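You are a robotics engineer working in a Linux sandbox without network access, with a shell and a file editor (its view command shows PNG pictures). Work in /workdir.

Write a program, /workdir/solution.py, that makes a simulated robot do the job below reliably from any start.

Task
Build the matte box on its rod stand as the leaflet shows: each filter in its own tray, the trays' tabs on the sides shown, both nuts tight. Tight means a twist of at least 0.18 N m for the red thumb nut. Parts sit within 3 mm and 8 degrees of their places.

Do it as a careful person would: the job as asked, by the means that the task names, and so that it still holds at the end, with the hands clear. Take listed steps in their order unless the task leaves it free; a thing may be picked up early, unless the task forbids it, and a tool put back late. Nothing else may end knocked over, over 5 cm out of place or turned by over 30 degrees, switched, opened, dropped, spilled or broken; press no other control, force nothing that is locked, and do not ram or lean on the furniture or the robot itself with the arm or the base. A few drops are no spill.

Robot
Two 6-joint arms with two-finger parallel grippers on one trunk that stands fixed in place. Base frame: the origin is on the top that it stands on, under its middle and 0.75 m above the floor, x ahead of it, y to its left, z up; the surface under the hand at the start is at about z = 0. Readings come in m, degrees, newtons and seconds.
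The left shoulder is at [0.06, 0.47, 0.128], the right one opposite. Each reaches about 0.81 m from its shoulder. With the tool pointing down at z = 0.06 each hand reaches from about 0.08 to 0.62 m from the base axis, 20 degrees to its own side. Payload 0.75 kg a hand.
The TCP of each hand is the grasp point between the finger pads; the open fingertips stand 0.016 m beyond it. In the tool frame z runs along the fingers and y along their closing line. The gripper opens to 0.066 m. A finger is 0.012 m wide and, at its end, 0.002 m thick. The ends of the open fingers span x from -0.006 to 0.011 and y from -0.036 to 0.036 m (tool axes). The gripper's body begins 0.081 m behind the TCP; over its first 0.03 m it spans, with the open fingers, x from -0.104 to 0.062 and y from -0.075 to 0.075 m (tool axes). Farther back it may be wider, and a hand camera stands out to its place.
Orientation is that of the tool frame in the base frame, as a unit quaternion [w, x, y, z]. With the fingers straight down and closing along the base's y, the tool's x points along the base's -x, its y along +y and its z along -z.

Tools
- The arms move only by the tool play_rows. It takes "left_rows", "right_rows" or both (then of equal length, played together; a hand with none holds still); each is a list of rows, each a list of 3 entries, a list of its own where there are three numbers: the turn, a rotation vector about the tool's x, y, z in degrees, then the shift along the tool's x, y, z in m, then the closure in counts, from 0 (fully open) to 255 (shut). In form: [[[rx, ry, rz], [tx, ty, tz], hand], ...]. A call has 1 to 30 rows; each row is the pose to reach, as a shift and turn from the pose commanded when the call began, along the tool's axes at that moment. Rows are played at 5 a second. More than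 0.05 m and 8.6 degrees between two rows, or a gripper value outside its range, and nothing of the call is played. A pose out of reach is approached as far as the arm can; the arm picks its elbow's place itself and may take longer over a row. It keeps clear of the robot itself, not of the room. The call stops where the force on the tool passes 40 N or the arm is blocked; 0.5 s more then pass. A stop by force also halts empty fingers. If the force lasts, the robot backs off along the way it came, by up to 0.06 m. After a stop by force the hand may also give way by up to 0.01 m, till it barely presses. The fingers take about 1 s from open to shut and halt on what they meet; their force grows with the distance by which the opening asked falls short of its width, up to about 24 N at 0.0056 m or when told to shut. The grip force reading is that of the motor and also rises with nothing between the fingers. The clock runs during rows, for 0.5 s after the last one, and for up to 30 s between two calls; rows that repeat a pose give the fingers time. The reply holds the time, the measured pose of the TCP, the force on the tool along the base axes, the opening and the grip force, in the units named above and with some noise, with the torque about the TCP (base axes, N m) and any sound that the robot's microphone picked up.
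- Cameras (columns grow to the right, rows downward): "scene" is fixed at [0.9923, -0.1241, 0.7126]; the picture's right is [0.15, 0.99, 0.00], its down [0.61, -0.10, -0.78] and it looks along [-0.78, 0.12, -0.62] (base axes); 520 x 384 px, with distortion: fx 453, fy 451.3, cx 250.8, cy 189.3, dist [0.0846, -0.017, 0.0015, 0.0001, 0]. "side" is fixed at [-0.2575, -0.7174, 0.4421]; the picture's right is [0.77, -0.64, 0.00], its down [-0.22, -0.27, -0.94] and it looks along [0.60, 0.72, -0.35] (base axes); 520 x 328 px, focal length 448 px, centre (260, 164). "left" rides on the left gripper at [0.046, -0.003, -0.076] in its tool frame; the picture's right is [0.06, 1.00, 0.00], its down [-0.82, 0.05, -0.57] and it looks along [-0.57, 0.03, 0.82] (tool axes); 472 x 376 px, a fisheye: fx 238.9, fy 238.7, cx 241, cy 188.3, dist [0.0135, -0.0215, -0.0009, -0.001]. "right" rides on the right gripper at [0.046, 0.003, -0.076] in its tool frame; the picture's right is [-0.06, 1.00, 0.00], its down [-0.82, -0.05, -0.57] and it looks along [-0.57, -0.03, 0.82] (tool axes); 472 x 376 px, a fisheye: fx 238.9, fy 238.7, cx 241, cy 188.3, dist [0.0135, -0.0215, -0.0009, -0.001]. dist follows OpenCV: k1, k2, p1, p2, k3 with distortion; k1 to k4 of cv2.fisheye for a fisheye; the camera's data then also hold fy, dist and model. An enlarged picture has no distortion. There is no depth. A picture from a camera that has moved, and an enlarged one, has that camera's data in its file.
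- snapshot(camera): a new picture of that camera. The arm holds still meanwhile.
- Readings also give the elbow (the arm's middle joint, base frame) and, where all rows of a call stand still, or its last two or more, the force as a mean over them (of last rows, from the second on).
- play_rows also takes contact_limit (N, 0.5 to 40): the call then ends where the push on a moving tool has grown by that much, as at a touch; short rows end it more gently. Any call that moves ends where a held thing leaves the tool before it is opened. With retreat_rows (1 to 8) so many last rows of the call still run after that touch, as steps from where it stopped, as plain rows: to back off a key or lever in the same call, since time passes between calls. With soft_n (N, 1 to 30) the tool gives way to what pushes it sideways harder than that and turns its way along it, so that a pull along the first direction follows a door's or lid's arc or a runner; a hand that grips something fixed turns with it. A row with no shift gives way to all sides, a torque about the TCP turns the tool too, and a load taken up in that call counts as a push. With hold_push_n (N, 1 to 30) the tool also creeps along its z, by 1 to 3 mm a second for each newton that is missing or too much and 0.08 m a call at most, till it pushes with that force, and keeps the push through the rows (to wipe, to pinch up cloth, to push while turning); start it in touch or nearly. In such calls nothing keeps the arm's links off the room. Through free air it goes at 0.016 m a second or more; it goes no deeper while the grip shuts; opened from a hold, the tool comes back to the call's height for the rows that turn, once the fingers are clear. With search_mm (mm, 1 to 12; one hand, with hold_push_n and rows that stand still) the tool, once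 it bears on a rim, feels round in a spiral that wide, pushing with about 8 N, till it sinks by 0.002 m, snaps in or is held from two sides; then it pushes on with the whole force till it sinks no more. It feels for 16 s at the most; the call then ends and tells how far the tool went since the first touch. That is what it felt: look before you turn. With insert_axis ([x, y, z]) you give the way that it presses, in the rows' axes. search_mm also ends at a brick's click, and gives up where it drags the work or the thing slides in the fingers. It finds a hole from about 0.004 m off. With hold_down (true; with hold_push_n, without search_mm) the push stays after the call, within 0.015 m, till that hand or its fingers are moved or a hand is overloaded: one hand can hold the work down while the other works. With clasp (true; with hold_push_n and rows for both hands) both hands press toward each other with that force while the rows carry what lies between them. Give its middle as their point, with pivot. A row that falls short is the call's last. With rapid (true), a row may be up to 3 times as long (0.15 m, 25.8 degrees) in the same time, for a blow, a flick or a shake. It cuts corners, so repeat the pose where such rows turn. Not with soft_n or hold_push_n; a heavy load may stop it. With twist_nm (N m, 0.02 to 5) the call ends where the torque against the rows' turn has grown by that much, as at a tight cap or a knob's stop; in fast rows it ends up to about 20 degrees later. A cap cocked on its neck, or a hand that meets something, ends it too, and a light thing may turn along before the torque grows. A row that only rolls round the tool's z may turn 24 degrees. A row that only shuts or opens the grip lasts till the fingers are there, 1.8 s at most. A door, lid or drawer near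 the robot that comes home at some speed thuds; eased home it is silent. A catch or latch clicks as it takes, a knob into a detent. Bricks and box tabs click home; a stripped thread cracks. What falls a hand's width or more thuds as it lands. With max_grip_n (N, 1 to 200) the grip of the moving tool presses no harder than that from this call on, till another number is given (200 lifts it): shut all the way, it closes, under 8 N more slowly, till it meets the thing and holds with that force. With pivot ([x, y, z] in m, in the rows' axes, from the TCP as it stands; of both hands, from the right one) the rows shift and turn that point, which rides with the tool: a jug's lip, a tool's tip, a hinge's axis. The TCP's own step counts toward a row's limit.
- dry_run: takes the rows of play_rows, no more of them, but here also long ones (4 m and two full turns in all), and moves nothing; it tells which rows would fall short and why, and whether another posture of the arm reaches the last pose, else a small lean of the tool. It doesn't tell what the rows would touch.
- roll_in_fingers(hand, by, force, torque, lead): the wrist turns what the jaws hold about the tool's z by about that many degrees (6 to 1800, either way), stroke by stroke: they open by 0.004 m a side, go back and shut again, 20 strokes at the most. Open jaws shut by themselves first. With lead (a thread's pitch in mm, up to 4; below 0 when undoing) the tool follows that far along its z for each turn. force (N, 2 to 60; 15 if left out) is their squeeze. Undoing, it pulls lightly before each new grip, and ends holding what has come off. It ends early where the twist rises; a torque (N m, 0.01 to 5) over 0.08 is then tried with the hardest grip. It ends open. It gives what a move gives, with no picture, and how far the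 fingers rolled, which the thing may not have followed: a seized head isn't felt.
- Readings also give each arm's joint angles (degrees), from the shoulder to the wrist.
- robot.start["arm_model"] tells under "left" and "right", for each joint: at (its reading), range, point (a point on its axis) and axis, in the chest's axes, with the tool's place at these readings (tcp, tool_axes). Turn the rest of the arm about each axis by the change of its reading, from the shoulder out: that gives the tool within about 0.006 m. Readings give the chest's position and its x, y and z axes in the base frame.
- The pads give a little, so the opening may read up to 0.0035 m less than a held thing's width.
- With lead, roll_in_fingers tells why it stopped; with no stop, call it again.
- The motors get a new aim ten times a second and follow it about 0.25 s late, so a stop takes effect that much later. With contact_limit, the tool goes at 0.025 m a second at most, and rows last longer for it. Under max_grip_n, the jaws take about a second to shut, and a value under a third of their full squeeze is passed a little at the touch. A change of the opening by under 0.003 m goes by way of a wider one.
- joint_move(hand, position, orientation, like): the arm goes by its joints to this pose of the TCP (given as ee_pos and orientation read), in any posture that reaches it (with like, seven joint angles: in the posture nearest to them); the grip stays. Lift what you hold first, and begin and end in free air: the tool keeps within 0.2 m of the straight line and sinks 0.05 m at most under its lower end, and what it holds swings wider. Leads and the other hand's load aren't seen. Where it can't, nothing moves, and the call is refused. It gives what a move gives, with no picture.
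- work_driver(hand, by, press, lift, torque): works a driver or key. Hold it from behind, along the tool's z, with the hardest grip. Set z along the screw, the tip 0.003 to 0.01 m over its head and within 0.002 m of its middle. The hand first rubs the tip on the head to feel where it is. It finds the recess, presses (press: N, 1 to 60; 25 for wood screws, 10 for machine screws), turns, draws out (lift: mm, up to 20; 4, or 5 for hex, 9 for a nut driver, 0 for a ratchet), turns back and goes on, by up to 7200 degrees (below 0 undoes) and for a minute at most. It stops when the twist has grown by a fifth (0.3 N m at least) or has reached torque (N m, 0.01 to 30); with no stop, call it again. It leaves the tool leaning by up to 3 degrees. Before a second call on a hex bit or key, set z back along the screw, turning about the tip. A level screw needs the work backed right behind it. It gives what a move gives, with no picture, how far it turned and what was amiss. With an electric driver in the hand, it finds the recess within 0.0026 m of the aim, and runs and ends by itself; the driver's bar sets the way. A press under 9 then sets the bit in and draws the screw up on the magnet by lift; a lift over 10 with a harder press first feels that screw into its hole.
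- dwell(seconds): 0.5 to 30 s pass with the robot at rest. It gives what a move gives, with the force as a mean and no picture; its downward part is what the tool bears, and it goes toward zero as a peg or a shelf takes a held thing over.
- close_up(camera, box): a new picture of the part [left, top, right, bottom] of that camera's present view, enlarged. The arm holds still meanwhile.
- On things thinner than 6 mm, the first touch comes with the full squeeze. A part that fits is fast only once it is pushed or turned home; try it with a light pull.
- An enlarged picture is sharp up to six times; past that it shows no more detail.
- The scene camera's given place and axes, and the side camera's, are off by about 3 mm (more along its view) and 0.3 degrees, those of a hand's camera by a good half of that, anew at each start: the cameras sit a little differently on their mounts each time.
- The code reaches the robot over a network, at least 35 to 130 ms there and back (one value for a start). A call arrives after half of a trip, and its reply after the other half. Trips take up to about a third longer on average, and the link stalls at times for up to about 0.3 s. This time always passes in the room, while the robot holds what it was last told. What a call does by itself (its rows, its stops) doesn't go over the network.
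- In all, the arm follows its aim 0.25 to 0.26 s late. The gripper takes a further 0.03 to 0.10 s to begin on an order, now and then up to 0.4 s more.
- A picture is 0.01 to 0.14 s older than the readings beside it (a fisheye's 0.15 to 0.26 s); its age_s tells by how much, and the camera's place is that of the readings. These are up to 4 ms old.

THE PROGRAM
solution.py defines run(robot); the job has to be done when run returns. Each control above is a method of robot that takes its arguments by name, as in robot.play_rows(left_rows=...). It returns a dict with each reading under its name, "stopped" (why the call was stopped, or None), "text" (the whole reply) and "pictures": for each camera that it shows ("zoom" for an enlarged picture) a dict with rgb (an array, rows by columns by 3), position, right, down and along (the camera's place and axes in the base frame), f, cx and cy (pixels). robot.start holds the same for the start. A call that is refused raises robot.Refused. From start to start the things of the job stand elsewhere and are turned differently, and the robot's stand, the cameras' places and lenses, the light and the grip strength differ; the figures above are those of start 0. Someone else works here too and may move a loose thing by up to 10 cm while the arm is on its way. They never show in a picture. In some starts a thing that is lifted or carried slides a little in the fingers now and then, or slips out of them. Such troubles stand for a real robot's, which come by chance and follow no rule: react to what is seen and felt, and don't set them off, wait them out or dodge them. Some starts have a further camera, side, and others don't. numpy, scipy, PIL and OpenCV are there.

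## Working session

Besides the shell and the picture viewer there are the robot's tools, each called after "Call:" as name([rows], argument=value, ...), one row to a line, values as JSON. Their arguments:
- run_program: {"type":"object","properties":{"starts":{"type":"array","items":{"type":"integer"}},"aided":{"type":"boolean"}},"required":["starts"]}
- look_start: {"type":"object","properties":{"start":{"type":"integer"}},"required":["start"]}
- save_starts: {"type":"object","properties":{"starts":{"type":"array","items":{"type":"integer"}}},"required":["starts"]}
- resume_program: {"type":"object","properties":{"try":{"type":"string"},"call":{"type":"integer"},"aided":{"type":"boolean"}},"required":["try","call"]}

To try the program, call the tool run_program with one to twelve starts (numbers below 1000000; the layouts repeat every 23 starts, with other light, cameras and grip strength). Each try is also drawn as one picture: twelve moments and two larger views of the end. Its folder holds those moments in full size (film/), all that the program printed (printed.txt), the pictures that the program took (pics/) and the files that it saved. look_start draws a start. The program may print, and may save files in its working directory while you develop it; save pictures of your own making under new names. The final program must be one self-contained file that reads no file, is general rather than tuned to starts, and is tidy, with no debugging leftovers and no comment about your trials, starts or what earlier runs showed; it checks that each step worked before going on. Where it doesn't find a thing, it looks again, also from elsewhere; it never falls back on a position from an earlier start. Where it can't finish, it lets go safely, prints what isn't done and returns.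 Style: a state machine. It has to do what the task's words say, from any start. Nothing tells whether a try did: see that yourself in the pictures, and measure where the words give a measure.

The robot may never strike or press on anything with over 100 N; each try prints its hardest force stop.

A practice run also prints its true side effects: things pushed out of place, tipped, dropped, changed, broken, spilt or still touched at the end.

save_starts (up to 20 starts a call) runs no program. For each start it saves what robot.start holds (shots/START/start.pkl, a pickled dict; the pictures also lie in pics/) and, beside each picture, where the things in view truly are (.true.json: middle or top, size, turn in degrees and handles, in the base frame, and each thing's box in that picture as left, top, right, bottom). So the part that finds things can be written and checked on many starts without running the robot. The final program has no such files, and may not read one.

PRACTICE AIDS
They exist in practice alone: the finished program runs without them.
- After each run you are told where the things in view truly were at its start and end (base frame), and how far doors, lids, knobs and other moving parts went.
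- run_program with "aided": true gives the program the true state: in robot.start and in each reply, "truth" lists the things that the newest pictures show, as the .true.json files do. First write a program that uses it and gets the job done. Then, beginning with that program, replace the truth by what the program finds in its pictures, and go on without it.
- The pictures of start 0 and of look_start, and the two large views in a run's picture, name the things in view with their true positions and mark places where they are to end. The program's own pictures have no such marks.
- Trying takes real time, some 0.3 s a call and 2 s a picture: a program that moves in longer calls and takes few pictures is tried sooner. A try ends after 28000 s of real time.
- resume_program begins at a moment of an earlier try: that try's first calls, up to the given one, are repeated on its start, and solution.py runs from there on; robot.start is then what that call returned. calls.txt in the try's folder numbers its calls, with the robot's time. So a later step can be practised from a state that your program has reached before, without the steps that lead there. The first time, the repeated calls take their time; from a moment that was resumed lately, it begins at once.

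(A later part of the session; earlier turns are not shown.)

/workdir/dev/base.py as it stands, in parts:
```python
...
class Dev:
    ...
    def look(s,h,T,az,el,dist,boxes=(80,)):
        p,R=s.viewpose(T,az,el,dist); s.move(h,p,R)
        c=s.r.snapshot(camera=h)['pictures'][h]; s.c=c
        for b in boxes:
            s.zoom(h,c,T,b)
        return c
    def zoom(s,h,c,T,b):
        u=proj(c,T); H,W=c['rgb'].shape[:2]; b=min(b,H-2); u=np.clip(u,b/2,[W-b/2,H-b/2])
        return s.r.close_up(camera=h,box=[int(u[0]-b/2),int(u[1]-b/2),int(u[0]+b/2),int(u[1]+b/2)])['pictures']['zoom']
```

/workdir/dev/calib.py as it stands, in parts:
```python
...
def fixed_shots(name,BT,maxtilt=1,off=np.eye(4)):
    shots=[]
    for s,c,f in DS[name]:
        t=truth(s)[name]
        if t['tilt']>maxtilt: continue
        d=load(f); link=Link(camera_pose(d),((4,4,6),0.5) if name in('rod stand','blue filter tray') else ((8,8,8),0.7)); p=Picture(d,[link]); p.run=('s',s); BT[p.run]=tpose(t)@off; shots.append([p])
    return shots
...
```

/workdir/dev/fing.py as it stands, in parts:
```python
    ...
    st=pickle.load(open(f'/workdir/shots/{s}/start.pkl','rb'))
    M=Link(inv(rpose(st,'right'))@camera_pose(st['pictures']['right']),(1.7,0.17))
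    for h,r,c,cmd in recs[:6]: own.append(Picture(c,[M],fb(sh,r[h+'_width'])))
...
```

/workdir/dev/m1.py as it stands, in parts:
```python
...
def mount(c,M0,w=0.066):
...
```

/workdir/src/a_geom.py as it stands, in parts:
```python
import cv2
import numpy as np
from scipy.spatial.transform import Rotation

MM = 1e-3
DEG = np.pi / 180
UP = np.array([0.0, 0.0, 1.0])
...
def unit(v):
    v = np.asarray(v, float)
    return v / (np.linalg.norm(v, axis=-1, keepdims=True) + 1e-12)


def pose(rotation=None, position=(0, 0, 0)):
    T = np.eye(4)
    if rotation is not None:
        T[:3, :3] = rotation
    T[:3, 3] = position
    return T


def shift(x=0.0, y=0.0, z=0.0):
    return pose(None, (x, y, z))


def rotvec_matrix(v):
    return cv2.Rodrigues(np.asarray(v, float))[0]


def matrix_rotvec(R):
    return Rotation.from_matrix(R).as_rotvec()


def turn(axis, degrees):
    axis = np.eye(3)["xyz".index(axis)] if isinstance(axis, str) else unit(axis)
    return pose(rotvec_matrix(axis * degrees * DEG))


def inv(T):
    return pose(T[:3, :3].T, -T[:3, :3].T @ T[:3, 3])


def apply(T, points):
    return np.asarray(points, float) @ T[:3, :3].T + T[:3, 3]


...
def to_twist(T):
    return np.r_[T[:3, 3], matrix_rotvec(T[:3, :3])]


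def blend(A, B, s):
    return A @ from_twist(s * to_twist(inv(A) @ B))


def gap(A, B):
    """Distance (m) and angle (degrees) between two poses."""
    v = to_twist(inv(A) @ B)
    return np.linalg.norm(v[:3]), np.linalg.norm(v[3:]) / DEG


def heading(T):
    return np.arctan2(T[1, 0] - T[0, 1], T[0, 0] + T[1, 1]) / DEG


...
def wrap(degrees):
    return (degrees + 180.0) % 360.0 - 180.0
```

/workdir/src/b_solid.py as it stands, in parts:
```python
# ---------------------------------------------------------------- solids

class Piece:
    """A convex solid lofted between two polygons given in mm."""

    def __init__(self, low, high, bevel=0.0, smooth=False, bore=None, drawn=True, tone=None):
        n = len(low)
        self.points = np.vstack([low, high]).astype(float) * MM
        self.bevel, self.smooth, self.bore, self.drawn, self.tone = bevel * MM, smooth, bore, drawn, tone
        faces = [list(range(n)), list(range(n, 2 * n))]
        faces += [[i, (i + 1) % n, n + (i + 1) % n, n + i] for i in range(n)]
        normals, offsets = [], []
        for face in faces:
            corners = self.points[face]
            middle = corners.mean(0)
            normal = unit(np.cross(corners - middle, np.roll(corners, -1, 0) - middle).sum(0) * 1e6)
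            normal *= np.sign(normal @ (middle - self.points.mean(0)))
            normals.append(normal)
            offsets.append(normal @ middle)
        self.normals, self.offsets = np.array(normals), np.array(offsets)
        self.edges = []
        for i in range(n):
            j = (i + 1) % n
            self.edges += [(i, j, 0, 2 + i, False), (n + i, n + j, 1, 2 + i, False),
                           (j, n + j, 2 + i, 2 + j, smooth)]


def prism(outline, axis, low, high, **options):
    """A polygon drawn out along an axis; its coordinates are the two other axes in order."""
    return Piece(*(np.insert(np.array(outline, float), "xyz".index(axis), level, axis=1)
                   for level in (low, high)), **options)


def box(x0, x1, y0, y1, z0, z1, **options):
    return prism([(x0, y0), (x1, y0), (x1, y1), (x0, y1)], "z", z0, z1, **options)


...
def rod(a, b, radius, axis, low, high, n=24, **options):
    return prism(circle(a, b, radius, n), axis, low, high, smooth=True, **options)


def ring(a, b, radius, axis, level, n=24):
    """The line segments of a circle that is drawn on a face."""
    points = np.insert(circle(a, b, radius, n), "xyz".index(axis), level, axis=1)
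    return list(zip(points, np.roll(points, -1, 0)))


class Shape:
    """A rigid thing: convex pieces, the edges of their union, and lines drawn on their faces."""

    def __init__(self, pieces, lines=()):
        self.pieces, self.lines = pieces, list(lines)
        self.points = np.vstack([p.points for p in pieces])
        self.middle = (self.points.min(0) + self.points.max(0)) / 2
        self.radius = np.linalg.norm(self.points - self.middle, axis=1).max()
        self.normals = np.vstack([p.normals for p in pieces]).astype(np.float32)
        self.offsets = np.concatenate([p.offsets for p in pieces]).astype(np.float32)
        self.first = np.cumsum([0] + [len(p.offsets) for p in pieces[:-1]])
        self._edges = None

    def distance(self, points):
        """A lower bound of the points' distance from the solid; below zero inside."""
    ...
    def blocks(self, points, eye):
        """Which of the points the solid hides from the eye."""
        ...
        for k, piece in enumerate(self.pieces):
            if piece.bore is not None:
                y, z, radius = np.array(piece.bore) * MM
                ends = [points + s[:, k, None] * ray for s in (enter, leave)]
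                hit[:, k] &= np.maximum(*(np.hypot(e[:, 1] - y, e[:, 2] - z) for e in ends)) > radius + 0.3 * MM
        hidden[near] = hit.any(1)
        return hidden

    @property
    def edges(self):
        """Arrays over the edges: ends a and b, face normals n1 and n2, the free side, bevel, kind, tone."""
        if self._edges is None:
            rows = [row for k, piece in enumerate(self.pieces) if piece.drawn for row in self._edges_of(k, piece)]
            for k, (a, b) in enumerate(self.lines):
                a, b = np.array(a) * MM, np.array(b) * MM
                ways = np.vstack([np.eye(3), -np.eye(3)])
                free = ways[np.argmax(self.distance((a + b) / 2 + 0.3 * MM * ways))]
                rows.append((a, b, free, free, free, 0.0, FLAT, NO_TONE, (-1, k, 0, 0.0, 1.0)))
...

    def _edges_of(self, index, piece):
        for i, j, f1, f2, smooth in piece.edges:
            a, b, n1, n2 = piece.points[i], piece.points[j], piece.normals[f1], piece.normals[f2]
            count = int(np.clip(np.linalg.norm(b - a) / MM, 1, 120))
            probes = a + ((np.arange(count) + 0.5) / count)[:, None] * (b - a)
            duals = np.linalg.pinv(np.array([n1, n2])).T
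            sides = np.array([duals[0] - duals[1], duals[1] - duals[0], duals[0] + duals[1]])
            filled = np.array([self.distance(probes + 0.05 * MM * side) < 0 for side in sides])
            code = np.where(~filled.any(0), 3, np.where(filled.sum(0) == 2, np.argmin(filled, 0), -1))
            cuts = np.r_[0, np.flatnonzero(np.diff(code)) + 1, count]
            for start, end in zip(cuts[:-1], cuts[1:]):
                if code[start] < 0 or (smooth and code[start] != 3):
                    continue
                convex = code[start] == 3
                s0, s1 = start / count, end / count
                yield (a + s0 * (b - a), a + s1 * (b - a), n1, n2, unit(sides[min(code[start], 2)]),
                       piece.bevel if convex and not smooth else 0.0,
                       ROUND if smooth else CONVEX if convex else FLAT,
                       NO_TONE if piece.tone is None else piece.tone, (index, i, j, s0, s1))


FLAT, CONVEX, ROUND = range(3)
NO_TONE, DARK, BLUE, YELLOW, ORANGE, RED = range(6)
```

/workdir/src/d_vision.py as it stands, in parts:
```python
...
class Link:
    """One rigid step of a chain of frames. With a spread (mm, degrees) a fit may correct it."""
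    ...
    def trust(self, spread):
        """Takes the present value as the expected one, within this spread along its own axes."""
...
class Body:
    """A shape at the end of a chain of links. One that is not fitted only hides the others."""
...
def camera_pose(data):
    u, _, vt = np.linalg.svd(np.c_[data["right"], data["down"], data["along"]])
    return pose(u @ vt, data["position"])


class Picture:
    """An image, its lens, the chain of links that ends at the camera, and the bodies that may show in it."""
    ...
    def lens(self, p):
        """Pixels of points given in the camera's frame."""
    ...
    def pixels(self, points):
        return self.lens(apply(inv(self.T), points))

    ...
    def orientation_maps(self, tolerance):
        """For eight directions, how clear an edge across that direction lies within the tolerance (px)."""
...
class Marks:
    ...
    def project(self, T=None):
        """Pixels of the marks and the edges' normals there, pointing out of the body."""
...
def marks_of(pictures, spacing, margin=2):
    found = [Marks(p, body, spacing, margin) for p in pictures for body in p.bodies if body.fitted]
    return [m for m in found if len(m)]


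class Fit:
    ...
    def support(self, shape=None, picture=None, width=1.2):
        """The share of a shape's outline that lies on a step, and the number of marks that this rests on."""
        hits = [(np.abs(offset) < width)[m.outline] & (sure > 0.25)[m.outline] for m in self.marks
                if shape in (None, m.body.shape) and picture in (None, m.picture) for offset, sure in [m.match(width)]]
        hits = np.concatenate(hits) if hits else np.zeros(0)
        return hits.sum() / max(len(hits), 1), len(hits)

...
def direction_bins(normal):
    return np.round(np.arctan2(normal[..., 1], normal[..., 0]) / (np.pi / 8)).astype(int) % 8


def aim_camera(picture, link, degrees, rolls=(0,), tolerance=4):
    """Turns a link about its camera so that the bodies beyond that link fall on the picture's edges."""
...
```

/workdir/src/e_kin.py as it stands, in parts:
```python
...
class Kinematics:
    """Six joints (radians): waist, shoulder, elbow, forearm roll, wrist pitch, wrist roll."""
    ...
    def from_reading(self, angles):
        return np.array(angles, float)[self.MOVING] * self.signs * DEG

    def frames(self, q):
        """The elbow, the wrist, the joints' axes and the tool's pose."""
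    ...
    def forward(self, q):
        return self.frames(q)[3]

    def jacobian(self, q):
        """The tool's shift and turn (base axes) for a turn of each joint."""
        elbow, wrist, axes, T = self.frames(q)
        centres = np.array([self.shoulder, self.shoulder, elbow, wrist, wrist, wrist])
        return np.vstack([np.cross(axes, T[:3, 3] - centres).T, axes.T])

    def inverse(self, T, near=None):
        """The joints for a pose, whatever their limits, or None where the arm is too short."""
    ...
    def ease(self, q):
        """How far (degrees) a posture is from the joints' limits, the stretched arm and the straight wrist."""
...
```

View /workdir/view/a.png

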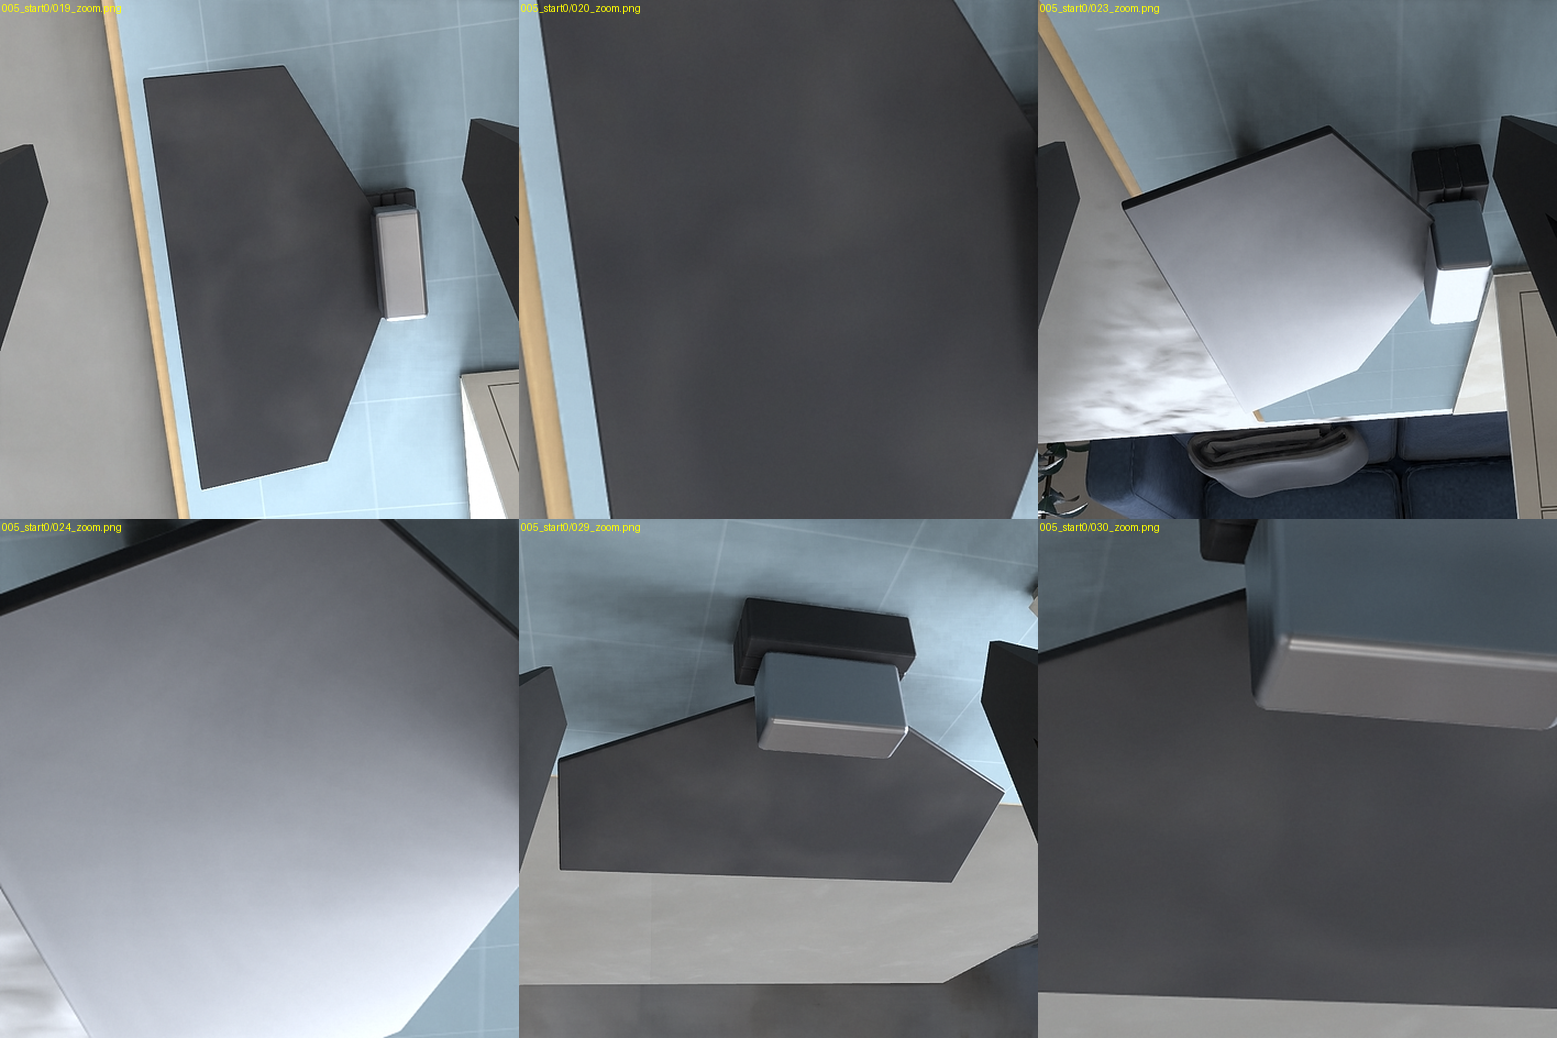

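```bash
cd /workdir && python3 - <<'EOF'
import re
s=open('src/b_solid.py').read()
s=s.replace("bore=None, drawn=True, tone=None):","bore=None, drawn=True):")
s=s.replace("self.bevel, self.smooth, self.bore, self.drawn, self.tone = bevel * MM, smooth, bore, drawn, tone","self.bevel, self.bore, self.drawn = bevel * MM, bore, drawn")
s=s.replace("""        self.middle = (self.points.min(0) + self.points.max(0)) / 2
""","""        self.low, self.high = self.points.min(0), self.points.max(0)
        self.middle = (self.low + self.high) / 2
""")
s=s.replace("""        self._edges = None

    def distance""","""
    @cached_property
    def samples(self):
        \"\"\"Points along the edges of the pieces.\"\"\"
        runs = [np.linspace(p.points[i], p.points[j], 2 + int(np.linalg.norm(p.points[i] - p.points[j]) / (9 * MM)))
                for p in self.pieces for i, j, *_ in p.edges]
        points = np.vstack([self.points] + runs)
        return points[np.unique(np.round(points / (2 * MM)), axis=0, return_index=True)[1]]

    def distance""")
a=s.index("    @property\n    def edges"); b=s.index("    def _edges_of")
s=s[:a]+'''    @cached_property
    def edges(self):
        """Arrays over the edges: ends a and b, face normals n1 and n2, the free side, the bevel and the kind."""
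        rows = [row for k, piece in enumerate(self.pieces) if piece.drawn for row in self._edges_of(k, piece)]
        for k, (a, b) in enumerate(self.lines):
            a, b = np.array(a) * MM, np.array(b) * MM
            ways = np.vstack([np.eye(3), -np.eye(3)])
            free = ways[np.argmax(self.distance((a + b) / 2 + 0.3 * MM * ways))]
            rows.append((a, b, free, free, free, 0.0, FLAT, (-1, k, 0, 0.0, 1.0)))
        names = ("a", "b", "n1", "n2", "free", "bevel", "kind", "source")
        return {name: np.array(column) for name, column in zip(names, zip(*rows))}

'''+s[b:]
s=s.replace("""                       ROUND if smooth else CONVEX if convex else FLAT,
                       NO_TONE if piece.tone is None else piece.tone, (index, i, j, s0, s1))""","""                       ROUND if smooth else CONVEX if convex else FLAT, (index, i, j, s0, s1))""")
s=s.replace("""FLAT, CONVEX, ROUND = range(3)
NO_TONE, DARK, BLUE, YELLOW, ORANGE, RED = range(6)
""","""def clearance(a, b, a_in_b, enough):
    \"\"\"About how far two shapes are apart, up to enough.\"\"\"
    for one, other, T in ((a, b, a_in_b), (b, a, inv(a_in_b))):
        points = apply(T, one.samples)
        near = ((points > other.low - enough) & (points < other.high + enough)).all(1)
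        if near.any():
            enough = min(enough, float(other.distance(points[near]).min()))
    return enough

""")
s=s.replace("# ---------------------------------------------------------------- solids\n","# ---------------------------------------------------------------- solids\n\nFLAT, CONVEX, ROUND = range(3)\n\n")
s=s.replace('''class Shape:''','''def frame(corners):
    """The line segments of a polygon that is drawn on a face."""
    return list(zip(corners, corners[1:] + corners[:1]))


class Shape:''')
open('src/b_solid.py','w').write(s)
s=open('src/a_geom.py').read()
s=s.replace("import cv2\n","from functools import cached_property\nfrom itertools import product\n\nimport cv2\n")
open('src/a_geom.py','w').write(s)
EOF
cat > src/c_models.py <<'EOF'
# ---------------------------------------------------------------- the kit and the robot, in mm
# A part's frame has its origin under its middle, z up, and x toward the front of the finished matte box.
# The board's frame has its origin in the middle of its top, and x toward the leaflet.

SIDES = (-1, 1)


def rack(length, width, height, wall):
    return Shape([box(s * (width / 2 - wall), s * width / 2, -length / 2, length / 2, 0, height, bevel=0.5) for s in SIDES]
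                 + [box(wall - width / 2, width / 2 - wall, s * (length / 2 - wall), s * length / 2, 0, height, bevel=0.5)
                    for s in SIDES])


def finger(s):
    def section(z, x0, x1, inner, outer):
        return [(x0, s * inner, z), (x1, s * inner, z), (x1, s * outer, z), (x0, s * outer, z)]

    tip, waist, root = section(16, -0.7, 9.2, -0.76, 0.3), section(-30, -16.2, 18.3, 3.25, 20.4), section(-60, -31, 22, 5, 27)
    return Shape([Piece(tip, waist), Piece(waist, root, drawn=False), rod(19, -50, 13, "y", s * 5, s * 27, 8, drawn=False),
                  box(-27, 22, s * 5, s * 27, -81, -60, drawn=False)])


BOARD = Shape([box(-260, 260, -340, 340, -11, 0)])
LEAFLET = Shape([prism([(65, 0), (68, 0), (168, 262), (165, 262)], "y", -210, 210),
                 prism([(68, 0), (257, 0), (168, 262)], "y", -140, 140, drawn=False)])
TRAY_RACK, FILTER_RACK, FLAG_HOLDER = rack(124, 21.4, 20, 5), rack(112, 15.4, 20, 5), rack(44, 15, 16, 5)
FLAG_REST = Shape([box(-3, 3, -15, 15, 0, 30, drawn=False)])
STAND = Shape([box(-105, 105, -50, 50, 0, 12, bevel=2), box(-74, 32, -48, 48, 19, 42, bevel=2),
               box(-105, -86, -44.8, 44.8, 12, 41, bevel=2)]
              + [rod(-50.3, s * 28, 3, "z", 42, 61, 12) for s in SIDES]
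              + [rod(s * 30, 30, 7.5, "x", -86, 55.3, 16) for s in SIDES])
HOUSING = Shape([box(-49, 8.7, -46, 46, 0, 6, bevel=0.3), box(8.7, 13.6, -62, 62, 0, 106, bore=(0, 59, 40), bevel=0.3),
                 box(13.6, 49, -62, 62, 0, 6, bevel=0.3)]
                + [box(13.6, 49, s * 57, s * 62, 6, 106, bevel=0.3) for s in SIDES]
                + [box(x0, x1, s * 50, s * 57, 6, 106, bevel=0.3) for s in SIDES
                   for x0, x1 in ((25.1, 27.6), (39, 41.5), (46.5, 49))],
                ring(0, 59, 40, "x", 8.7, 48) + ring(0, 59, 40, "x", 13.6, 48)
                + ring(-32, -28, 3.5, "z", 6, 12) + ring(-32, 28, 3.5, "z", 6, 12))
TRAY = Shape([box(-5, 5, -56, 56, 0, 5.4, bevel=1), box(-5, 5, 51, 78, 102, 130, bevel=1.3)]
             + [box(-5, 5, s * 51, s * 56, 5.4, 106, bevel=1) for s in SIDES]
             + [box(u * 2.7, u * 5, s * 46.3, s * 51, 5.4, 106, bevel=0.5) for s in SIDES for u in SIDES])
FILTER = Shape([box(-2, 2, -50, 50, 0, 100, bevel=0.4)])
HOOD = Shape([box(-32, -28.4, -56, 56, 0, 100, bevel=0.4),
              Piece([(-28.4, -46, 0), (-28.4, 46, 0), (-28.4, 46, 98), (-28.4, -46, 98)],
                    [(32, -78, 0), (32, 78, 0), (32, 78, 108), (32, -78, 108)]),
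              box(-7.8, 11.4, -22, 22, 97, 122, bevel=1)],
             frame([(-0.45, -16.5, 122), (4.05, -16.5, 122), (4.05, 16.5, 122), (-0.45, 16.5, 122)])
             + frame([(-32, -43.5, 8), (-32, 43.5, 8), (-32, 43.5, 92), (-32, -43.5, 92)]))
FLAG_PLATE = [(-33, -22), (10, -75), (45, -75), (45, 75), (10, 75), (-33, 22)]
FLAG = Shape([box(-45, -33, -18, 18, 22, 48, bevel=1), box(-40.5, -37.5, -15.5, 15.5, 0, 22, bevel=0.4),
              Piece(*([(x, y, z + (x + 33) * 0.2) for x, y in FLAG_PLATE] for z in (21, 24)))])
NUT = Shape([rod(0, 0, 13, "z", 0, 14)], ring(0, 0, 3, "z", 14, 12))

FINGERS = {s: finger(s) for s in SIDES}
HAND = Shape([box(-32, 22, -77, 77, -108, -81), box(22, 63, -16, 16, -104, -79), box(-38, 20, -32, 32, -200, -105),
              box(-108, -38, -28, 28, -148, -103)])
FOREARM = Shape([box(-30, 30, -38, 38, -20, 325)])
UPPER_ARM = Shape([box(-55, 45, -45, 45, -30, 335)])
ARM_BASE = Shape([rod(0, 0, 105, "z", -128, -50, 12), rod(0, 0, 65, "z", -50, 35, 12)])
POLE = Shape([rod(0, 0, 55, "z", 0, 600, 12)])

EOF
cat > src/f_arm.py <<'EOF'
# ---------------------------------------------------------------- the arms: where they truly are, and moving them

OPEN = 0.066
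FRICTION = np.array([0.22, 0.56, 0.48, 0.25, 0.15, 0.17]) * DEG
JOINT_SPREAD = np.array([2.5, 1.0, 1.5, 4.0, 3.0, 3.0]) * DEG
UNITS = np.r_[[MM] * 3, [DEG] * 3]


def pose_error(A, B):
    """The shift and the turn, along the axes of their common frame, that take pose A to pose B."""
    return np.r_[B[:3, 3] - A[:3, 3], matrix_rotvec(B[:3, :3] @ A[:3, :3].T)]


def displaced(T, error):
    return pose(rotvec_matrix(error[3:]) @ T[:3, :3], T[:3, 3] + error[:3])


def read_pose(reply, name):
    w, x, y, z = reply[name + "_orientation"]
    return pose(Rotation.from_quat([x, y, z, w]).as_matrix(), reply[name + "_ee_pos"])


class Arm:
    """One arm. Postures are joint angles as read; poses are true ones, in the board's frame."""

    def __init__(self, name, start):
        self.name = name
        self.kin = Kinematics(start["arm_model"][name], np.array(start["chest position"]))
        self.base, self.offsets = np.eye(4), np.zeros(6)
        self.doubt = np.diag(np.r_[[0.0] * 6, JOINT_SPREAD ** 2])
        self.fixes, self.last_fix = [], None
        self.aim, self.bias, self.count, self.load = None, np.zeros(6), 0, None
        self.lens = start["pictures"][name]
        self.mount = Link(inv(read_pose(start, name)) @ camera_pose(self.lens))
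        self.q = None
        self.update(start)
        self.home = self.q

    def update(self, reply):
        q = self.kin.from_reading(reply[self.name + "_joint angles"])
        J = self.kin.jacobian(q) / np.r_[[0.12 * MM] * 3, [0.07 * DEG] * 3][:, None]
        error = pose_error(self.kin.forward(q), read_pose(reply, self.name)) / np.r_[[0.12 * MM] * 3, [0.07 * DEG] * 3]
        q = q + np.linalg.solve(J.T @ J + np.eye(6) / (0.05 * DEG) ** 2, J.T @ error)
        self.width, self.squeeze = reply[self.name + "_width"], reply[self.name + "_grip_force"]
        self.now = q
        if self.q is None or np.abs(pose_error(self.kin.forward(self.q), self.kin.forward(q)) / UNITS
                                    / (0.4, 0.4, 0.4, 0.2, 0.2, 0.2)).max() > 1:
            self.renew()

    def renew(self):
        """Begins a new estimate of the tool's pose from the readings."""
        self.q = self.now
        T, J = self.pose_at(self.q), self.sensitivity(self.q)
        fresh = 1 - self.nearness(T) ** 2
        spread = np.sqrt(fresh * (np.diag(J @ self.doubt @ J.T) / UNITS ** 2 + np.r_[[1.5] * 3, [0.35] * 3] ** 2))
        self.spread = spread[:3].max() + 0.6, spread[3:].max() + 0.15
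        self.tool = Link(T, self.spread)

    @property
    def T(self):
        return self.pose_at(self.now)

    @property
    def chain(self):
        return [self.tool]

    def model(self, q):
        return self.base @ self.kin.forward(q + self.offsets)

    def sensitivity(self, q):
        """How the tool's pose changes with the base's pose and with the joints' offsets."""
        J = np.hstack([np.eye(6), np.kron(np.eye(2), self.base[:3, :3]) @ self.kin.jacobian(q + self.offsets)])
        J[:3, 3:6] = np.cross(np.eye(3), self.model(q)[:3, 3] - self.base[:3, 3]).T
        return J

    def nearness(self, T):
        """How much of what the last picture showed of the model's error holds at this pose."""
        if self.last_fix is None:
            return 0.0
        distance, angle = gap(self.last_fix[1], T)
        return np.exp(-0.5 * ((distance / 0.12) ** 2 + (angle / 30) ** 2))

    def local_error(self, T):
        if self.last_fix is None:
            return np.zeros(6)
        q, seen = self.last_fix[:2]
        return self.nearness(T) * pose_error(self.model(q), seen)

    def pose_at(self, q):
        T = self.model(q)
        return displaced(T, self.local_error(T))

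    def posture_for(self, T, exact=True):
        """The posture that brings the tool to a pose, or None."""
        q = self.kin.inverse(inv(self.base) @ (displaced(T, -self.local_error(T)) if exact else T))
        return None if q is None else wrap((q - self.offsets) / DEG) * DEG

    def parts(self, q, width):
        """The arm's solids and their poses in a posture."""
        elbow, wrist, axes, T = self.kin.frames(q + self.offsets)
        T = self.base @ T
        solids = [(FINGERS[s], T @ shift(0, s * width / 2, 0)) for s in SIDES] + [(HAND, T)]
        for shape, a, b in ((FOREARM, elbow, wrist), (UPPER_ARM, self.kin.shoulder, elbow)):
            along = unit(b - a)
            solids.append((shape, self.base @ pose(np.c_[np.cross(axes[1], along), axes[1], along], a)))
        return solids

    def sag(self, q):
        """By how much the joints hang below their aims."""
        elbow, wrist, axes, T = self.kin.frames(q)
        out = np.cross(axes[1], UP)
        hand = T[:3, 3] - 0.1 * T[:3, 2]
        return np.array([0, SAG[0] * ((elbow - self.kin.shoulder) @ out) + SAG[1] * ((hand - self.kin.shoulder) @ out),
                         SAG[2] * ((hand - elbow) @ out), 0, 0, 0]) * DEG


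SAG = (1.0, 2.0, 1.8)


def calibrate(arms):
    """Fits the robot's place on the board and the joints' offsets to all poses that pictures have shown."""
    for _ in range(3):
        base = arms[0].base
        H = np.diag(np.r_[np.array([300, 300, 1.5, 0.15, 0.15, 60]) * UNITS, JOINT_SPREAD, JOINT_SPREAD] ** -2.0)
        level = pose_error(base, shift(*base[:2, 3], TABLE) @ turn("z", heading(base)))
        g = H @ np.r_[level, -arms[0].offsets, -arms[1].offsets]
        for k, arm in enumerate(arms):
            columns = np.r_[0:6, 6 * k + 6:6 * k + 12]
            J = np.hstack([np.zeros((3, 6)), arm.kin.jacobian(arm.home + arm.offsets)[:3]])
            error = (arm.kin.forward(arm.home) - arm.kin.forward(arm.home + arm.offsets))[:3, 3]
            terms = [(J, error, np.eye(3) / (7 * MM) ** 2)]
            terms += [(arm.sensitivity(q), pose_error(arm.model(q), T), weight) for q, T, weight in arm.fixes]
            for J, error, weight in terms:
                weight = weight / (1 + error @ weight @ error / 60)
                H[np.ix_(columns, columns)] += J.T @ weight @ J
                g[columns] += J.T @ weight @ error
        covariance = np.linalg.inv(H)
        step = covariance @ g
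        for k, arm in enumerate(arms):
            columns = np.r_[0:6, 6 * k + 6:6 * k + 12]
            arm.base, arm.offsets = displaced(base, step[:6]), arm.offsets + step[columns[6:]]
            arm.doubt = covariance[np.ix_(columns, columns)]


TABLE = -11 * MM


class Driver:
    """Plays joint paths as rows, with the joints' sag and friction made up for."""

    def __init__(self, robot):
        self.robot = robot
        self.arms = self.left, self.right = Arm("left", robot.start), Arm("right", robot.start)
        self.reply = robot.start

    def call(self, tool, **arguments):
        self.reply = getattr(self.robot, tool)(**arguments)
        for arm in self.arms:
            arm.update(self.reply)
        return self.reply

    def anchor(self, arm):
        """Makes the commanded pose a known one. The hand has to be in free air."""
        arm.aim = np.clip(arm.now - arm.kin.limits.mean(1) * 0 - arm.sag(arm.now), *arm.kin.limits.T)
        T = arm.kin.forward(arm.aim)
        x, y, z, w = Rotation.from_matrix(T[:3, :3]).as_quat()
        self.call("joint_move", hand=arm.name, position=T[:3, 3].tolist(), orientation=[w, x, y, z])
        arm.bias = np.zeros(6)
        arm.adrift = False

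    def play(self, arm, aims, counts=None, **options):
        """Sends these aims; tells whether all were played."""
        counts = [arm.count] * len(aims) if counts is None else counts
        poses, closures, last = [], [], arm.aim
        for aim, count in zip(aims, counts):
            distance, angle = gap(arm.kin.forward(last), arm.kin.forward(aim))
            n = 1 + int(max(distance / 0.042, angle / 7.5))
            poses += [last + (aim - last) * k / n for k in range(1, n + 1)]
            closures += [int(count)] * n
            last = aim
        for first in range(0, len(poses), 30):
            back = inv(arm.kin.forward(arm.aim))
            twists = [to_twist(back @ arm.kin.forward(q)) for q in poses[first:first + 30]]
            rows = [[(v[3:] / DEG).tolist(), v[:3].tolist(), c] for v, c in zip(twists, closures[first:first + 30])]
            reply = self.call("play_rows", **{arm.name + "_rows": rows}, **options)
            arm.aim, arm.count = poses[first + len(rows) - 1], rows[-1][2]
            if reply["stopped"]:
                arm.aim, arm.adrift = arm.now - arm.sag(arm.now), True
                return False
        return True

    def follow(self, arm, path, exact=False, rest=True, **options):
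        """Moves along a list of postures. With rest, the joints are left without strain at its end."""
        lead, at, aims = np.zeros(6), arm.now.copy(), []
        for q in path:
            moves = np.abs(q - at) > 0.03 * DEG
            lead = np.where(moves, np.sign(q - at) * FRICTION, lead)
            at = np.where(moves, q, at)
            aims.append(q - arm.sag(q) + arm.bias + lead)
        aims += [aims[-1]] * 2 + [aims[-1] - lead] * rest
        aims = np.clip(aims, *arm.kin.limits.T)
        if exact:
            options["soft_n"] = 30
        done = self.play(arm, list(aims), **options)
        self.lead = lead
        return done

    def settle(self, arm, T, within=(0.5, 0.25), tries=4):
        """Brings the tool, in free air, to a pose close by."""
        for _ in range(tries):
            error = pose_error(arm.T, T) / UNITS
            if np.linalg.norm(error[:3]) < within[0] and np.linalg.norm(error[3:]) < within[1]:
                return True
            goal = arm.posture_for(T)
            if goal is None or not self.follow(arm, [goal], exact=True):
                return False
            arm.bias += np.where(self.lead != 0, 0.8 * (goal - arm.now), 0)
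        return False

    def grip(self, arm, width, **options):
        arm.count = int(round(255 * (1 - np.clip(width / OPEN, 0, 1))))
        self.play(arm, [arm.aim] * 3, **options)


EOF
cat > src/g_world.py <<'EOF'
# ---------------------------------------------------------------- the world: things, free ways and looks

DOWN = np.diag([-1.0, 1.0, -1.0])


class Thing:
    """A shape that lies on the board or rides on a hand. A firm one is known well enough to steer by."""

    def __init__(self, name, shape, T=None, firm=False):
        self.name, self.shape, self.firm = name, shape, firm
        self.link, self.holder = None if T is None else Link(T), None

    @property
    def chain(self):
        return ([self.holder.tool] if self.holder else []) + [self.link]

    @property
    def T(self):
        return self.holder.T @ self.link.T if self.holder else self.link.T

    @property
    def middle(self):
        return apply(self.T, self.shape.middle)

    def put(self, T, holder=None):
        self.link, self.holder = Link(inv(holder.T) @ T if holder else T), holder


def on_board(x, y, degrees=-90):
    return shift(x * MM, y * MM, 0) @ turn("z", degrees)


class Obstacles:
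    def __init__(self, solids):
        self.shapes = [shape for shape, _ in solids]
        self.backs = [inv(T) for _, T in solids]
        self.middles = np.array([apply(T, shape.middle) for shape, T in solids])
        self.radii = np.array([shape.radius for shape in self.shapes])

    def clearance(self, solids, enough=0.03):
        for shape, T in solids:
            points = apply(T, shape.points)
            over_board = (np.abs(points[:, :2]) < BOARD.high[:2] + 0.01).all(1)
            enough = min(enough, (points[:, 2] - np.where(over_board, 0, TABLE)).min())
            middle = apply(T, shape.middle)
            for k in np.flatnonzero(np.linalg.norm(self.middles - middle, axis=1) - self.radii < shape.radius + enough):
                other, inside = self.shapes[k], apply(self.backs[k], middle)
                if np.linalg.norm(inside - np.clip(inside, other.low, other.high)) < shape.radius + enough:
                    enough = clearance(shape, other, self.backs[k] @ T, enough)
        return enough


class World(Driver):
    """Knows where things are, keeps the arms clear of them, and looks at them."""

    def __init__(self, robot):
        super().__init__(robot)
        self.board = Thing("board", BOARD, np.eye(4), True)
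        self.stand = Thing("rod stand", STAND, on_board(-110, -5), True)
        self.leaflet = Thing("leaflet", LEAFLET, np.eye(4))
        self.blue = Thing("blue tray", TRAY, on_board(-160, 150), True)
        self.yellow = Thing("yellow tray", TRAY, on_board(-160, 208, 90), True)
        self.orange = Thing("orange filter", FILTER, on_board(-160, 262), True)
        self.grey = Thing("grey filter", FILTER, on_board(-160, 312), True)
        self.housing, self.hood, self.flag = Thing("housing", HOUSING), Thing("hood", HOOD), Thing("flag", FLAG)
        self.nuts = [Thing("first nut", NUT), Thing("second nut", NUT)]
        self.racks = {thing: Thing("rack", TRAY_RACK if thing.shape is TRAY else FILTER_RACK, thing.T, True)
                      for thing in (self.blue, self.yellow, self.orange, self.grey)}
        self.everything = [self.board, self.stand, self.leaflet, self.blue, self.yellow, self.orange, self.grey,
                           self.housing, self.hood, self.flag, *self.nuts, *self.racks.values(),
                           Thing("flag holder", FLAG_HOLDER, on_board(10, -233)),
                           Thing("flag rest", FLAG_REST, on_board(10, -290))]

    @property
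    def things(self):
        return [thing for thing in self.everything if thing.link is not None]

    def other(self, arm):
        return self.right if arm is self.left else self.left

    # ---- free ways

    def obstacles(self, arm, without=(), alone=False):
        other = self.other(arm)
        solids = [(t.shape, t.T) for t in self.things
                  if t is not self.board and t.holder is not arm and t not in without and not (alone and t.holder)]
        solids += [(ARM_BASE, a.base @ shift(*a.kin.shoulder)) for a in self.arms] + [(POLE, arm.base)]
        return Obstacles(solids + ([] if alone else other.parts(other.now, other.width)))

    def moving(self, arm, q, width=None, load=True):
        """What moves with the hand, but for the upper arm."""
        solids = arm.parts(q, arm.width if width is None else width)[:4]
        return solids + [(t.shape, solids[2][1] @ t.link.T) for t in self.things if load and t.holder is arm]

    def between(self, arm, a, b, step=(0.012, 5)):
        distance, angle = gap(arm.model(a), arm.model(b))
        n = 1 + int(max(distance / step[0], angle / step[1], np.abs(b - a).max() / DEG / step[1]))
        return [a + (b - a) * k / n for k in range(1, n + 1)]

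    def route(self, arm, goal, margin=0.025):
        """The corners of a free way from the present posture to another, or None."""
        obstacles, ends = self.obstacles(arm), [arm.now, goal]
        places = np.array([arm.model(q)[:3, 3] for q in ends])
        room = np.array([obstacles.clearance(self.moving(arm, q)) for q in ends]) - 3 * MM

        def free(q):
            need = min(margin, (room + 0.25 * np.linalg.norm(places - arm.model(q)[:3, 3], axis=1)).min())
            return arm.kin.ease(q) > -3 and obstacles.clearance(self.moving(arm, q), need + MM) >= need

        nodes, known, random = list(ends), {}, np.random.default_rng(1)
        for attempt in range(5):
            while True:
                costs = np.linalg.norm((np.array(nodes)[:, None] - np.array(nodes)) * (1, 1, 1, 0.5, 0.5, 0.2), axis=2) + 0.05
                for (i, j), is_free in known.items():
                    costs[i, j] = costs[j, i] = costs[i, j] if is_free else 0
                before = dijkstra(costs, indices=0, return_predecessors=True)[1]
                if before[1] < 0:
                    break
                way = [1]
                while way[0]:
                    way.insert(0, before[way[0]])
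                for i, j in zip(way, way[1:]):
                    if (i, j) not in known:
                        known[i, j] = known[j, i] = all(free(q) for q in random.permutation(self.between(arm, nodes[i], nodes[j])))
                    if not known[i, j]:
                        break
                else:
                    return [nodes[k] for k in way[1:]]
            for _ in range(14):
                q = ends[0] + (ends[1] - ends[0]) * random.choice([0, 0, 1, 1, random.random()])
                T = arm.model(q)
                inward = unit((apply(arm.base, arm.kin.shoulder) - T[:3, 3]) * (1, 1, 0))
                way = UP * random.uniform(0.03, 0.2) + inward * random.uniform(0, 0.1) + random.normal(0, 0.02 * attempt, 3)
                q = arm.posture_for(shift(*way) @ T, exact=False)
                if q is not None and free(q):
                    nodes.append(q)
        return None

    def travel(self, arm, goal, pace=1.0):
        """Goes to a posture by a free way; tells whether it got there."""
        corners = self.route(arm, goal)
        if corners is None:
            return False
        if arm.aim is None or arm.adrift:
            self.anchor(arm)
        path = [q for a, b in zip([arm.now] + corners, corners) for q in self.between(arm, a, b, (0.035 * pace, 7 * pace))]
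        done = self.follow(arm, path)
        return done and gap(arm.T, arm.pose_at(goal))[0] < 0.02

    def slide(self, arm, T, step=0.01, **options):
        """Moves the tool along a straight line."""
        here = arm.T
        distance, angle = gap(here, T)
        n = 1 + int(max(distance / step, angle / 4))
        path = [arm.posture_for(blend(here, T, k / n)) for k in range(1, n + 1)]
        return all(q is not None for q in path) and self.follow(arm, path, exact=True, **options)

    def park(self, arm):
        """Folds the arm back over its own base."""
        side = np.sign(arm.kin.shoulder[1])
        return self.travel(arm, np.array([-side * 5, -35, 100, 0, 100, -side * 5]) * DEG)

    # ---- looks

    def view_posture(self, arm, point, wishes, seen=None, margin=0.025):
        """The first posture from which the camera sees a point. A wish is (heading, dip, distance, roll)."""
        obstacles, other = self.obstacles(arm), self.other(arm)
        solids = [(t.shape, t.T) for t in self.things if t is not self.board] + other.parts(other.now, other.width)
        best = (0.3, None)
        for azimuth, dip, distance, roll in wishes:
            sight = turn("z", azimuth) @ turn("y", dip)
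            R = (sight @ turn("x", roll) @ turn("y", -70))[:3, :3] @ DOWN
            eye = point - distance * sight[:3, 0]
            q = arm.posture_for(pose(R, eye - R @ arm.mount.T[:3, 3]), exact=False)
            if arm.kin.ease(q) < 4:
                continue
            shown = np.ones(1 if seen is None else len(seen), bool)
            for shape, T in solids if seen is not None else ():
                shown &= ~shape.blocks(apply(inv(T), seen), apply(inv(T), eye))
            if shown.mean() > best[0] and obstacles.clearance(self.moving(arm, q)) >= margin:
                best = (shown.mean(), q)
                if shown.mean() > 0.8:
                    break
        return best[1]

    def bodies(self, fitted):
        bodies = [Body(t.shape, t.chain, t.firm or t in fitted) for t in self.things]
        for arm in self.arms:
            bodies += [Body(shape, [arm.tool, Link(inv(arm.model(arm.q)) @ T)], False) for shape, T in arm.parts(arm.q, arm.width)]
        return bodies

    def picture(self, arm, data, fitted=()):
        picture = Picture(data, [arm.tool, arm.mount], self.bodies(fitted))
        picture.arm, picture.tool = arm, arm.tool
        return picture

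    def snapshot(self, arm, fitted=()):
        return self.picture(arm, self.call("snapshot", camera=arm.name)["pictures"][arm.name], fitted)

    def close_up(self, arm, points, fitted=()):
        """An enlarged picture of the region of these points, or None if they lie outside the view."""
        view = Picture(arm.lens, [Link(arm.tool.T), arm.mount])
        uv = view.pixels(points)
        uv = uv[view.inside(uv, 0)]
        if not len(uv):
            return None
        half = np.clip(np.ptp(uv, axis=0).max() / 2 + 6, 38, view.size.min() / 2 - 2)
        u, v = np.clip((uv.min(0) + uv.max(0)) / 2, half + 1, view.size - half - 1)
        reply = self.call("close_up", camera=arm.name, box=[int(u - half), int(v - half), int(u + half), int(v + half)])
        return self.picture(arm, reply["pictures"]["zoom"], fitted)

    def learn(self, fit):
        """Keeps what a fit tells of the hands' true poses."""
        for arm in self.arms:
            if arm.tool in fit.columns:
                spread = fit.spread(arm.tool)
                if spread[:3].max() < 2.0 and spread[3:].max() < 0.4:
                    k, axes = fit.columns[arm.tool], np.kron(np.eye(2), arm.tool.T[:3, :3])
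                    covariance = axes @ fit.covariance[k:k + 6, k:k + 6] @ axes.T + np.diag(np.r_[[1.2] * 3, [0.25] * 3] * UNITS) ** 2
                    arm.last_fix = (arm.q, arm.tool.T, np.linalg.inv(covariance))
                    apart = [fix for fix in arm.fixes if np.abs(fix[0] - arm.q).max() > 4 * DEG]
                    arm.fixes = apart[-30:] + [arm.last_fix]
        calibrate(self.arms)

    def orient(self, arm, fitted=()):
        """Takes a picture and finds the hand's true pose from the firm things in it."""
        picture = self.snapshot(arm, fitted)
        if arm.spread[1] > 0.8:
            reach = min(2.5 * arm.spread[1], 9)
            aim_camera(picture, arm.tool, reach, np.arange(-int(reach / 3), int(reach / 3) + 1) * 3, 6)
        fit = Fit([picture], (6, 4, 2.5, 1.5, 1) if arm.spread[1] > 0.8 else (3, 2, 1), 7)
        share, count = fit.support()
        picture.sure = share > 0.45 and count > 25
        if picture.sure:
            self.learn(fit)
        else:
            arm.tool.T = arm.tool.expected
        return picture

    def fit_mount(self, arm):
        """Finds how the camera sits on the hand from the fingers in its picture."""
        arm.mount.trust(((1.4, 1.4, 2.5), 0.2))
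        picture = Picture(arm.lens, [arm.mount], [Body(FINGERS[s], [Link(shift(0, s * arm.width / 2, 0))]) for s in SIDES])
        marks, maps = marks_of([picture], 3), picture.orientation_maps(4)
        points = np.vstack([apply(inv(arm.mount.T) @ m.body.T, m.points[m.outline]) for m in marks])
        bins = direction_bins(np.vstack([m.project()[1][m.outline] for m in marks]))
        shifts = np.array(list(product(range(-5, 6), range(-5, 6), (-4, 0, 4)))) * MM
        u, v = np.round(picture.lens(points - shifts[:, None])).astype(int).transpose(2, 0, 1)
        arm.mount.T = arm.mount.T @ shift(*shifts[maps[bins, v, u].sum(1).argmax()])
        Fit([picture], (3, 2, 1, 1), 3)
        arm.mount.trust(None)


EOF
sed -i 's/^from scipy.spatial.transform import Rotation/from scipy.sparse.csgraph import dijkstra\nfrom scipy.spatial.transform import Rotation/' src/a_geom.py
sed -i 's/arm.now - arm.kin.limits.mean(1) \* 0 - arm.sag/arm.now - arm.sag/; s/self.aim, self.bias, self.count, self.load = None, np.zeros(6), 0, None/self.aim, self.bias, self.count, self.adrift = None, np.zeros(6), 0, True/' src/f_arm.py
python3 - <<'EOF'
exec(open('/workdir/dev/v.py').read())
print(len(HOUSING.samples),len(HAND.samples),len(STAND.samples),len(LEAFLET.samples))
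EOF
```

```text
627 321 916 577
```

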